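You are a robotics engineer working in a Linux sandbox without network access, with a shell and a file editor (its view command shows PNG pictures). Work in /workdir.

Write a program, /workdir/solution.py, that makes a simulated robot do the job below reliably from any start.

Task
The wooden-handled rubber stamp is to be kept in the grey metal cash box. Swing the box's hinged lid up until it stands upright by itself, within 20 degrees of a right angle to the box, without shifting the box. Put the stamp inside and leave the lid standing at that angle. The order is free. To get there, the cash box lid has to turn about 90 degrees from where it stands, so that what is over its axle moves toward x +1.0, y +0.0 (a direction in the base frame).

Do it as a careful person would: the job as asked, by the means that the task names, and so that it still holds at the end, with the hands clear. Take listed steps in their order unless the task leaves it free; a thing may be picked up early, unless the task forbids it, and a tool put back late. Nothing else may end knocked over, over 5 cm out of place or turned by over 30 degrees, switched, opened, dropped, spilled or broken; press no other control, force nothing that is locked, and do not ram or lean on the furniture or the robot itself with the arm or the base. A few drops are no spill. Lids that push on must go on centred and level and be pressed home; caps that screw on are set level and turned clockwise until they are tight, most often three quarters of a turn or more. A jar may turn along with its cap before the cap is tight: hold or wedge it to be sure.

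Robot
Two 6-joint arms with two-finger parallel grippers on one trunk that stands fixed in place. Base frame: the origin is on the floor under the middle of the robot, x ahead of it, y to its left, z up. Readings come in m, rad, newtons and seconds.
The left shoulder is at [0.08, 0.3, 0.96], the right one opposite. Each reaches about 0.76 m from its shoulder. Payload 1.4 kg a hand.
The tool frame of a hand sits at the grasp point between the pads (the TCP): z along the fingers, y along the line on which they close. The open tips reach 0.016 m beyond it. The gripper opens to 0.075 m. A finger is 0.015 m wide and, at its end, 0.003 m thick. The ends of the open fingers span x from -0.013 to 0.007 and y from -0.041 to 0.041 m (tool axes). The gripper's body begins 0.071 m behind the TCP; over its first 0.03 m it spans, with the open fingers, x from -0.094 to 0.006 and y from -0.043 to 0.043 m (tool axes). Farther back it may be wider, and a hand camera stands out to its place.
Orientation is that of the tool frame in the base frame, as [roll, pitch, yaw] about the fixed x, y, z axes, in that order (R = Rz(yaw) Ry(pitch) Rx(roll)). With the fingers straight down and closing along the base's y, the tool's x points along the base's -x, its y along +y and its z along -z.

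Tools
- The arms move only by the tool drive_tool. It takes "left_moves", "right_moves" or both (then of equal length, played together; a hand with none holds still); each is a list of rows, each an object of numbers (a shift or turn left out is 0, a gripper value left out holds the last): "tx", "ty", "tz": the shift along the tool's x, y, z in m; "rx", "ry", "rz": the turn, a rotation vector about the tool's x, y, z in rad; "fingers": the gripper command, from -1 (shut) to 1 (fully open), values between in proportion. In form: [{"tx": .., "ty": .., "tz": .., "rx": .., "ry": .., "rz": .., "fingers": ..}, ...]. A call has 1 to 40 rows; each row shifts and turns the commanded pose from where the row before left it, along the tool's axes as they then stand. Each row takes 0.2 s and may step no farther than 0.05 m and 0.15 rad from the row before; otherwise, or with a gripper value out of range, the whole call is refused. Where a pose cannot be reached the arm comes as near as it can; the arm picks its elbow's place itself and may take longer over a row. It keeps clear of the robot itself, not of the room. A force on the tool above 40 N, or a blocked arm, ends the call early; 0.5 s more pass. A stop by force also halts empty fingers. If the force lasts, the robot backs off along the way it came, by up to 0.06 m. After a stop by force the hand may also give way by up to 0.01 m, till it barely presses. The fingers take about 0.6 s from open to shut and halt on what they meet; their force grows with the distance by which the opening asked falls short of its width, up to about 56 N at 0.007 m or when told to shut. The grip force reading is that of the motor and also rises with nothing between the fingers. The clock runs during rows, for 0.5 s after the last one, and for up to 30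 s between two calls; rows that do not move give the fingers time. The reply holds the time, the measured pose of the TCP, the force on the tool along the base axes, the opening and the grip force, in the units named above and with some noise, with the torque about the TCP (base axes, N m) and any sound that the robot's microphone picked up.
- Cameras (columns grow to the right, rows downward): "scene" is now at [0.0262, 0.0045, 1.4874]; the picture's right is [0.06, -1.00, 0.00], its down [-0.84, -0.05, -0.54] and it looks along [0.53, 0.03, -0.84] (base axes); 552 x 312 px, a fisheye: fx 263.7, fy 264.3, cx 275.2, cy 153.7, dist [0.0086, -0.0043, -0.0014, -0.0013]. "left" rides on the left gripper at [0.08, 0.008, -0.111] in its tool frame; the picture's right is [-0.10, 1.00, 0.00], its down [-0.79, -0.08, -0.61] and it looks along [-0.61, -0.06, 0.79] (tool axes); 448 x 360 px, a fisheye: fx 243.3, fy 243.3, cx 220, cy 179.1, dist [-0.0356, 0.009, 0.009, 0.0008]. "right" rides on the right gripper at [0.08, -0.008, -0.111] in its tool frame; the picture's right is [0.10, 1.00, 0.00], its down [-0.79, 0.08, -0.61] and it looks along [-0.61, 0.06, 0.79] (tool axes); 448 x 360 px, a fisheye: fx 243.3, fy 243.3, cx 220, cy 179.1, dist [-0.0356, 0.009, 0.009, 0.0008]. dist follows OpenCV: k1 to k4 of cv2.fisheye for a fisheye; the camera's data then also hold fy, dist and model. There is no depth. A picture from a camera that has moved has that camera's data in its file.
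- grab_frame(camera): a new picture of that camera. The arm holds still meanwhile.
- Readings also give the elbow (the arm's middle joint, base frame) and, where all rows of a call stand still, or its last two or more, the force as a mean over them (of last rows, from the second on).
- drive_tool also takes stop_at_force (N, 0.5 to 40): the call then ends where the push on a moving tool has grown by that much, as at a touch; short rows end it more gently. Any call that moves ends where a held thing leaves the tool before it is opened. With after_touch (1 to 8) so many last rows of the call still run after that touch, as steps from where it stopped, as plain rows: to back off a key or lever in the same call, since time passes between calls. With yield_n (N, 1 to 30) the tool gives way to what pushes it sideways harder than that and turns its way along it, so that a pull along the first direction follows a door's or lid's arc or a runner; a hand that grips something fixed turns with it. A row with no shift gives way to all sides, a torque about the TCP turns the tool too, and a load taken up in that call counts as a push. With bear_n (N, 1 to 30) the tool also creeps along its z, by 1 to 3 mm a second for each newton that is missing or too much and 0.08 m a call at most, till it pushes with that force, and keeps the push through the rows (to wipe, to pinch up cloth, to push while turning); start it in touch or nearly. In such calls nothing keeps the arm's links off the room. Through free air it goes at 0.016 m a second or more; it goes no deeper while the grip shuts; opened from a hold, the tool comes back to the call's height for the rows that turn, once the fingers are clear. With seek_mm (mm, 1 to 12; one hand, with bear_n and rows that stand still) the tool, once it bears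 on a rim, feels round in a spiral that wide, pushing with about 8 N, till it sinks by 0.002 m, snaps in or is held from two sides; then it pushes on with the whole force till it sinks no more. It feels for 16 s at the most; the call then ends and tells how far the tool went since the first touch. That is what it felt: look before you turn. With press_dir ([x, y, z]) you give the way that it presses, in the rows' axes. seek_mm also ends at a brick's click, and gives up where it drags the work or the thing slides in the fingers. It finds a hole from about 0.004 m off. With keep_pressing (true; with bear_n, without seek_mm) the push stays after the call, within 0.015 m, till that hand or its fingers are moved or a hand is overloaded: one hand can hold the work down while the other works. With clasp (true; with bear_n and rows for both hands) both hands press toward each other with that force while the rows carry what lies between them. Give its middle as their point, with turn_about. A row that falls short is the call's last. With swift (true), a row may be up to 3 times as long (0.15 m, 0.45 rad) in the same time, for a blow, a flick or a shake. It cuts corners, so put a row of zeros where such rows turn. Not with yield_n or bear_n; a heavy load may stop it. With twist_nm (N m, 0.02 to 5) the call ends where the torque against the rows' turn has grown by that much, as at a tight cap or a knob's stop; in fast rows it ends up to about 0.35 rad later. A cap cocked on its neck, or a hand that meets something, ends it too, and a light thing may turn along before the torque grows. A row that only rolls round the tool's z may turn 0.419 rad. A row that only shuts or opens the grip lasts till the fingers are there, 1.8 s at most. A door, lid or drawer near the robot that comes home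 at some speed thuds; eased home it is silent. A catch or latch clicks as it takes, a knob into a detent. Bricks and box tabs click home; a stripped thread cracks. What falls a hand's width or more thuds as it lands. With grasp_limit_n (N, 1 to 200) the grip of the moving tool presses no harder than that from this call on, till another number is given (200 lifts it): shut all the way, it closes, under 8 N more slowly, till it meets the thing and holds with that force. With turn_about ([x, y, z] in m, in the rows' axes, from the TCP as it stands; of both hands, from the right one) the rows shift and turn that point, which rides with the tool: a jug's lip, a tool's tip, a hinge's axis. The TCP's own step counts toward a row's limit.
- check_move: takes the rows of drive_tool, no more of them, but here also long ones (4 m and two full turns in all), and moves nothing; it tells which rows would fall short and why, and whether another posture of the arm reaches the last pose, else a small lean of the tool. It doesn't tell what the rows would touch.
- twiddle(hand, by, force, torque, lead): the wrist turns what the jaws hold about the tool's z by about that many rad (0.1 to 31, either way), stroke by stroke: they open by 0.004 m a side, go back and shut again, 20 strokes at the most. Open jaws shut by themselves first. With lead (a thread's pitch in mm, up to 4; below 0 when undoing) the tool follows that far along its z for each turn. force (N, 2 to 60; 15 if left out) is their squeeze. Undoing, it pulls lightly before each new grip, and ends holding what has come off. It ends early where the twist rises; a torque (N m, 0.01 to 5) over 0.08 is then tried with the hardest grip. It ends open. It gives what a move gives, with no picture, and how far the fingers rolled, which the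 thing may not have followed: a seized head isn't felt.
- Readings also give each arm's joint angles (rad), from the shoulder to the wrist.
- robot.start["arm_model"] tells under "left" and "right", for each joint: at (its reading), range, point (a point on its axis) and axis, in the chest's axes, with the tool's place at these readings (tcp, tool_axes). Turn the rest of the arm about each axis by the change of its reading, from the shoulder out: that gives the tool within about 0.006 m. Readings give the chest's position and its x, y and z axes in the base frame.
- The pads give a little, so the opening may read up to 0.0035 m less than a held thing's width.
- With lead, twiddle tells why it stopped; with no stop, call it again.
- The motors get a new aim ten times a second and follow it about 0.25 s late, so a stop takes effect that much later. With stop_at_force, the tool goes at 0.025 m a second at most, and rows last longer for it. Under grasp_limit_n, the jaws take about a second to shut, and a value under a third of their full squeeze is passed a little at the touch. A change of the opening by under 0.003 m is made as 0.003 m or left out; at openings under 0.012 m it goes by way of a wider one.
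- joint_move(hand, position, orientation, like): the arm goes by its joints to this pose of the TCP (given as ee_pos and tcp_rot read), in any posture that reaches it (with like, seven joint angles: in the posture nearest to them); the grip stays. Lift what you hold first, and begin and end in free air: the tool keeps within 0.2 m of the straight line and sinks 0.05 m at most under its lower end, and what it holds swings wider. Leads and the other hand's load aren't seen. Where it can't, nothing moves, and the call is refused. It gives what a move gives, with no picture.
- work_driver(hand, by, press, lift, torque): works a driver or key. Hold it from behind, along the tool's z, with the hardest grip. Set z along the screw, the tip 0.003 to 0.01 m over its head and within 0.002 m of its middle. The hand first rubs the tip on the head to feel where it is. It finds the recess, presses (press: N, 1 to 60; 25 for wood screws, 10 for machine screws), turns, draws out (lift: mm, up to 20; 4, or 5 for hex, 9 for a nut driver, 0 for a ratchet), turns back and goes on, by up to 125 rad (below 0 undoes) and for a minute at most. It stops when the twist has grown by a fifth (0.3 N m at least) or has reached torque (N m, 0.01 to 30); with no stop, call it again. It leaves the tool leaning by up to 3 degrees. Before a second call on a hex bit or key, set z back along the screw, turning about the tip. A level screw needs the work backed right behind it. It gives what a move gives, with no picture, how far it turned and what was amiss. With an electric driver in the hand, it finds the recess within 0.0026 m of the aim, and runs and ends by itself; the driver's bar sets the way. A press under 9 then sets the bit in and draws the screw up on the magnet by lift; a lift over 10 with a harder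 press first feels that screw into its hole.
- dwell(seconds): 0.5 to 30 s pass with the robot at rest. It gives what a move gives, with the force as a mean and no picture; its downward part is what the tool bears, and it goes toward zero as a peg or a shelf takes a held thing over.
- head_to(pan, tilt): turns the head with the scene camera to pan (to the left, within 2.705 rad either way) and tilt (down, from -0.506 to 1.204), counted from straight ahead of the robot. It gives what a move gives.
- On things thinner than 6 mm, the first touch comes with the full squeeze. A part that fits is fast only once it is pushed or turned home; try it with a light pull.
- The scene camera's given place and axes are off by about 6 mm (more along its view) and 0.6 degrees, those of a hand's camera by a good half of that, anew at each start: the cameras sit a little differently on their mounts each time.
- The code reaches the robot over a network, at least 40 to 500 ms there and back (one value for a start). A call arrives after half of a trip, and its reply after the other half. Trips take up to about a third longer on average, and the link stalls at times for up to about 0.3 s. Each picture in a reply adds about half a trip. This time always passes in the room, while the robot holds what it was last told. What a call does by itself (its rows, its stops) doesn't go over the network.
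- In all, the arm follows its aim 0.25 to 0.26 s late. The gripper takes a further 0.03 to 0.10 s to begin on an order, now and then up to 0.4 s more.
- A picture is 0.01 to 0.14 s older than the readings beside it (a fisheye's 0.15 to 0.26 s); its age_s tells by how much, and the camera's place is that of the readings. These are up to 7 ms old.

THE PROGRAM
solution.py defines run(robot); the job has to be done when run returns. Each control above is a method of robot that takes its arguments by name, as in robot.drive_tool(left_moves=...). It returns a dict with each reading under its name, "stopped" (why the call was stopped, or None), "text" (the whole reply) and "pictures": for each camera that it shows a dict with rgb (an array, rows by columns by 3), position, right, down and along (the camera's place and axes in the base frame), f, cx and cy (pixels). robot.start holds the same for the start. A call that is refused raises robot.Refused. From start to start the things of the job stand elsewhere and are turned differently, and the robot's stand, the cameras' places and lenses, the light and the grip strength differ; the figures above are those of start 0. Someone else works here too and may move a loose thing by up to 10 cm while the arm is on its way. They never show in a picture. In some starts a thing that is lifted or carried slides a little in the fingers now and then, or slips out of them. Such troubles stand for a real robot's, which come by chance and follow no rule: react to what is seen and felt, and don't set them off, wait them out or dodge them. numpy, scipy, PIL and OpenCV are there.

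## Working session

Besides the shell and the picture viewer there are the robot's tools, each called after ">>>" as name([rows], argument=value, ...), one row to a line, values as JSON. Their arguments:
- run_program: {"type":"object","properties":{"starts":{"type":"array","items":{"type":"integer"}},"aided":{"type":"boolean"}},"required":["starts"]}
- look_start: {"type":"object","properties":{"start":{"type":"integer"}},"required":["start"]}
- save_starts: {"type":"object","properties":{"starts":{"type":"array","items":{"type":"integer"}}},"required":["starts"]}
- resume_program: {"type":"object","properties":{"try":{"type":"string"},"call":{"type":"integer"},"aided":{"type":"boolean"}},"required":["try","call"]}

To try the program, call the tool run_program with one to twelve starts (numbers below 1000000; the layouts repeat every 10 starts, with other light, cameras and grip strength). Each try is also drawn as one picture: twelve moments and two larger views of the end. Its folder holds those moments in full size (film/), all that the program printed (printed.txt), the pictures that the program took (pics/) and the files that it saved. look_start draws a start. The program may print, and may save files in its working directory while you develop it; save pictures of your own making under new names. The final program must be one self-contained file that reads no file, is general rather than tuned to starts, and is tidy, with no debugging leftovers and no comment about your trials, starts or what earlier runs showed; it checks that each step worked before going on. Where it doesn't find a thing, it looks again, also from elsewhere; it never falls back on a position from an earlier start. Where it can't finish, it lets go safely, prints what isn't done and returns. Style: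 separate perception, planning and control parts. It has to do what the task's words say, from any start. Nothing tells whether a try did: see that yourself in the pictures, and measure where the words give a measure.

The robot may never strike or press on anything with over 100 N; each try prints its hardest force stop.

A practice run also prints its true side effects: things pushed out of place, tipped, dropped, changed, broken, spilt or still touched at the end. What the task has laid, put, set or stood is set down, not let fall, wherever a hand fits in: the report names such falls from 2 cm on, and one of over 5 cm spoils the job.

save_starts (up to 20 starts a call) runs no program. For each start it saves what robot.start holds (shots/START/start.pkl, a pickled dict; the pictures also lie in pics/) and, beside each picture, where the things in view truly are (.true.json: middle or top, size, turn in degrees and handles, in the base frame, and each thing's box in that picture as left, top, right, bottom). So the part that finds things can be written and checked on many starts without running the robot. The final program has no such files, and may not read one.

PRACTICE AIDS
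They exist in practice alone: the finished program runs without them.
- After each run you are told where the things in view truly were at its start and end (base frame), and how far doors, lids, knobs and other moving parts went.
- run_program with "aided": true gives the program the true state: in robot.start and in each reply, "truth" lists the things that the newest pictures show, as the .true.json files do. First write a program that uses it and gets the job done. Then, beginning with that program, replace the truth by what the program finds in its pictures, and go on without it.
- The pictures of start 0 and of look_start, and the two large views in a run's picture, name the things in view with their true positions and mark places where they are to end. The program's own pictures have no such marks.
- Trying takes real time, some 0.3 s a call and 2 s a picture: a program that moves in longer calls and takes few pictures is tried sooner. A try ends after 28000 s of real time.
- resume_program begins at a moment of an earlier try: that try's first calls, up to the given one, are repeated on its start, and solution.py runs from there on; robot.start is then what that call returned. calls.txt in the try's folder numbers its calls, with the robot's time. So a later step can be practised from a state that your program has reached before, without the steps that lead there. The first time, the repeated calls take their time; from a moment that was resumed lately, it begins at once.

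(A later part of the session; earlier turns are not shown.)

View /workdir/runs/021_start647893/film.png

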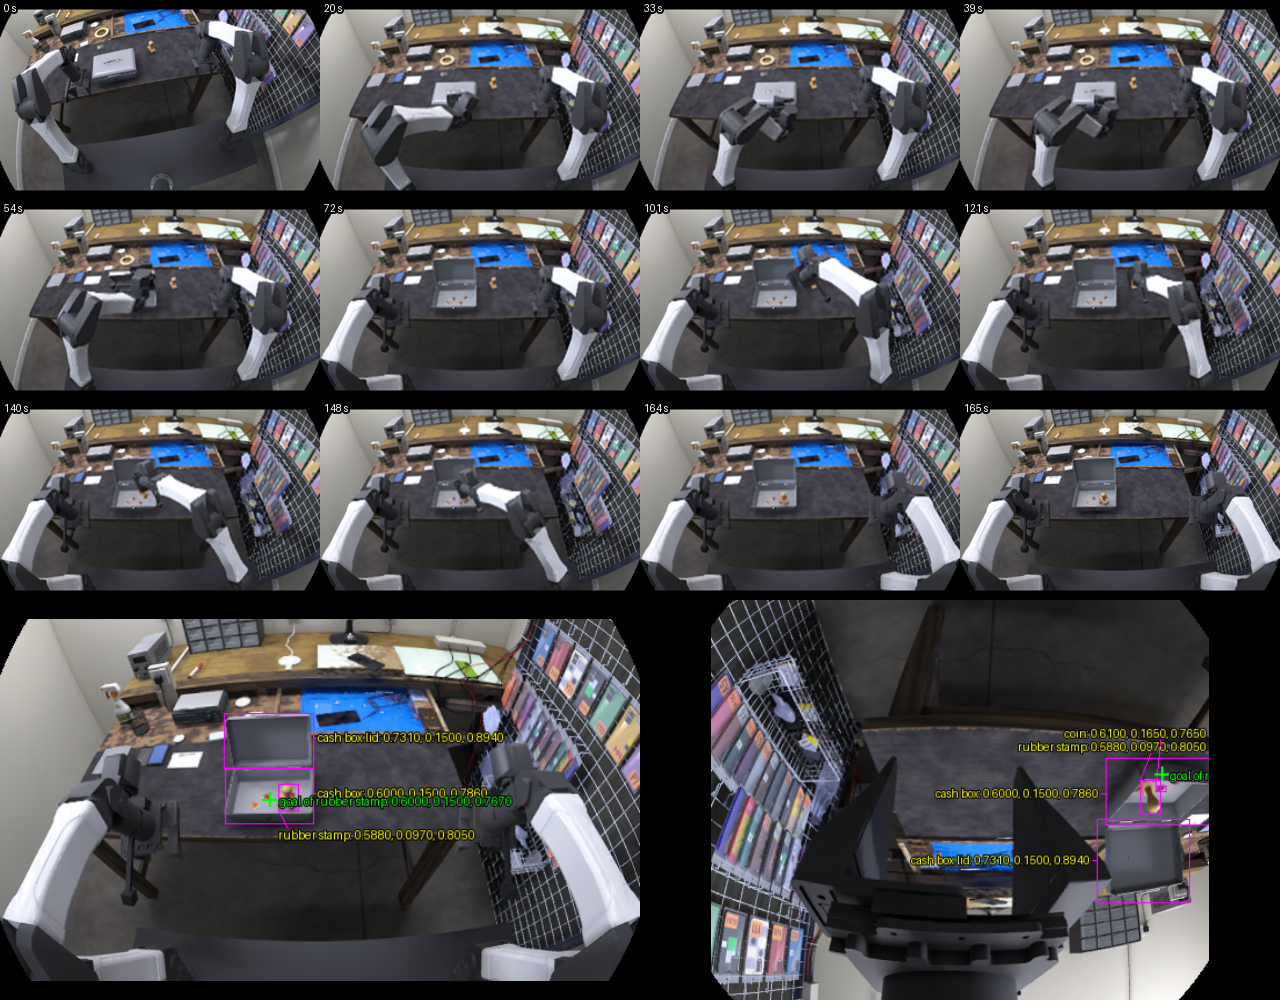

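```bash
cd /workdir && cmp solution.py runs/021_start999993/solution.py && echo same && cp solution.py dev/final_021.py; for r in runs/012_* runs/013_* runs/014_* runs/017_*; do echo $r $(tail -1 $r/printed.txt | cut -c1-60); done
```

```text
same
runs/012_start30 Done: the stamp is in the box and the lid stands at 105 degr
runs/012_start31 Done: the stamp is in the box and the lid stands at 105 degr
runs/012_start32 Not done: the stamp is not in the box.
runs/012_start34 Done: the stamp is in the box and the lid stands at 105 degr
runs/012_start36 Not done: the stamp is not in the box.
runs/012_start38 Done: the stamp is in the box and the lid stands at 105 degr
runs/013_start38 [0.5544, -0.1342, 0.8678]
runs/014_start41 Done: the stamp is in the box and the lid stands at 105 degr
runs/014_start42 Not done: the stamp fell and was not set down.
runs/014_start43 Done: the stamp is in the box and the lid stands at 105 degr
runs/014_start45 Done: the stamp is in the box and the lid stands at 105 degr
runs/014_start47 Not done: the stamp fell and was not set down.
runs/014_start49 Done: the stamp is in the box and the lid stands at 105 degr
runs/017_start62 Done: the stamp is in the box and the lid stands at 105 degr
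runs/017_start63 Done: the stamp is in the box and the lid stands at 105 degr
runs/017_start65 Done: the stamp is in the box and the lid stands at 105 degr
runs/017_start66 Not done: the stamp is not in the box; the stamp fell and wa
runs/017_start68 Done: the stamp is in the box and the lid stands at 105 degr
runs/017_start69 Not done: the stamp is not in the box; the stamp fell and wa
```

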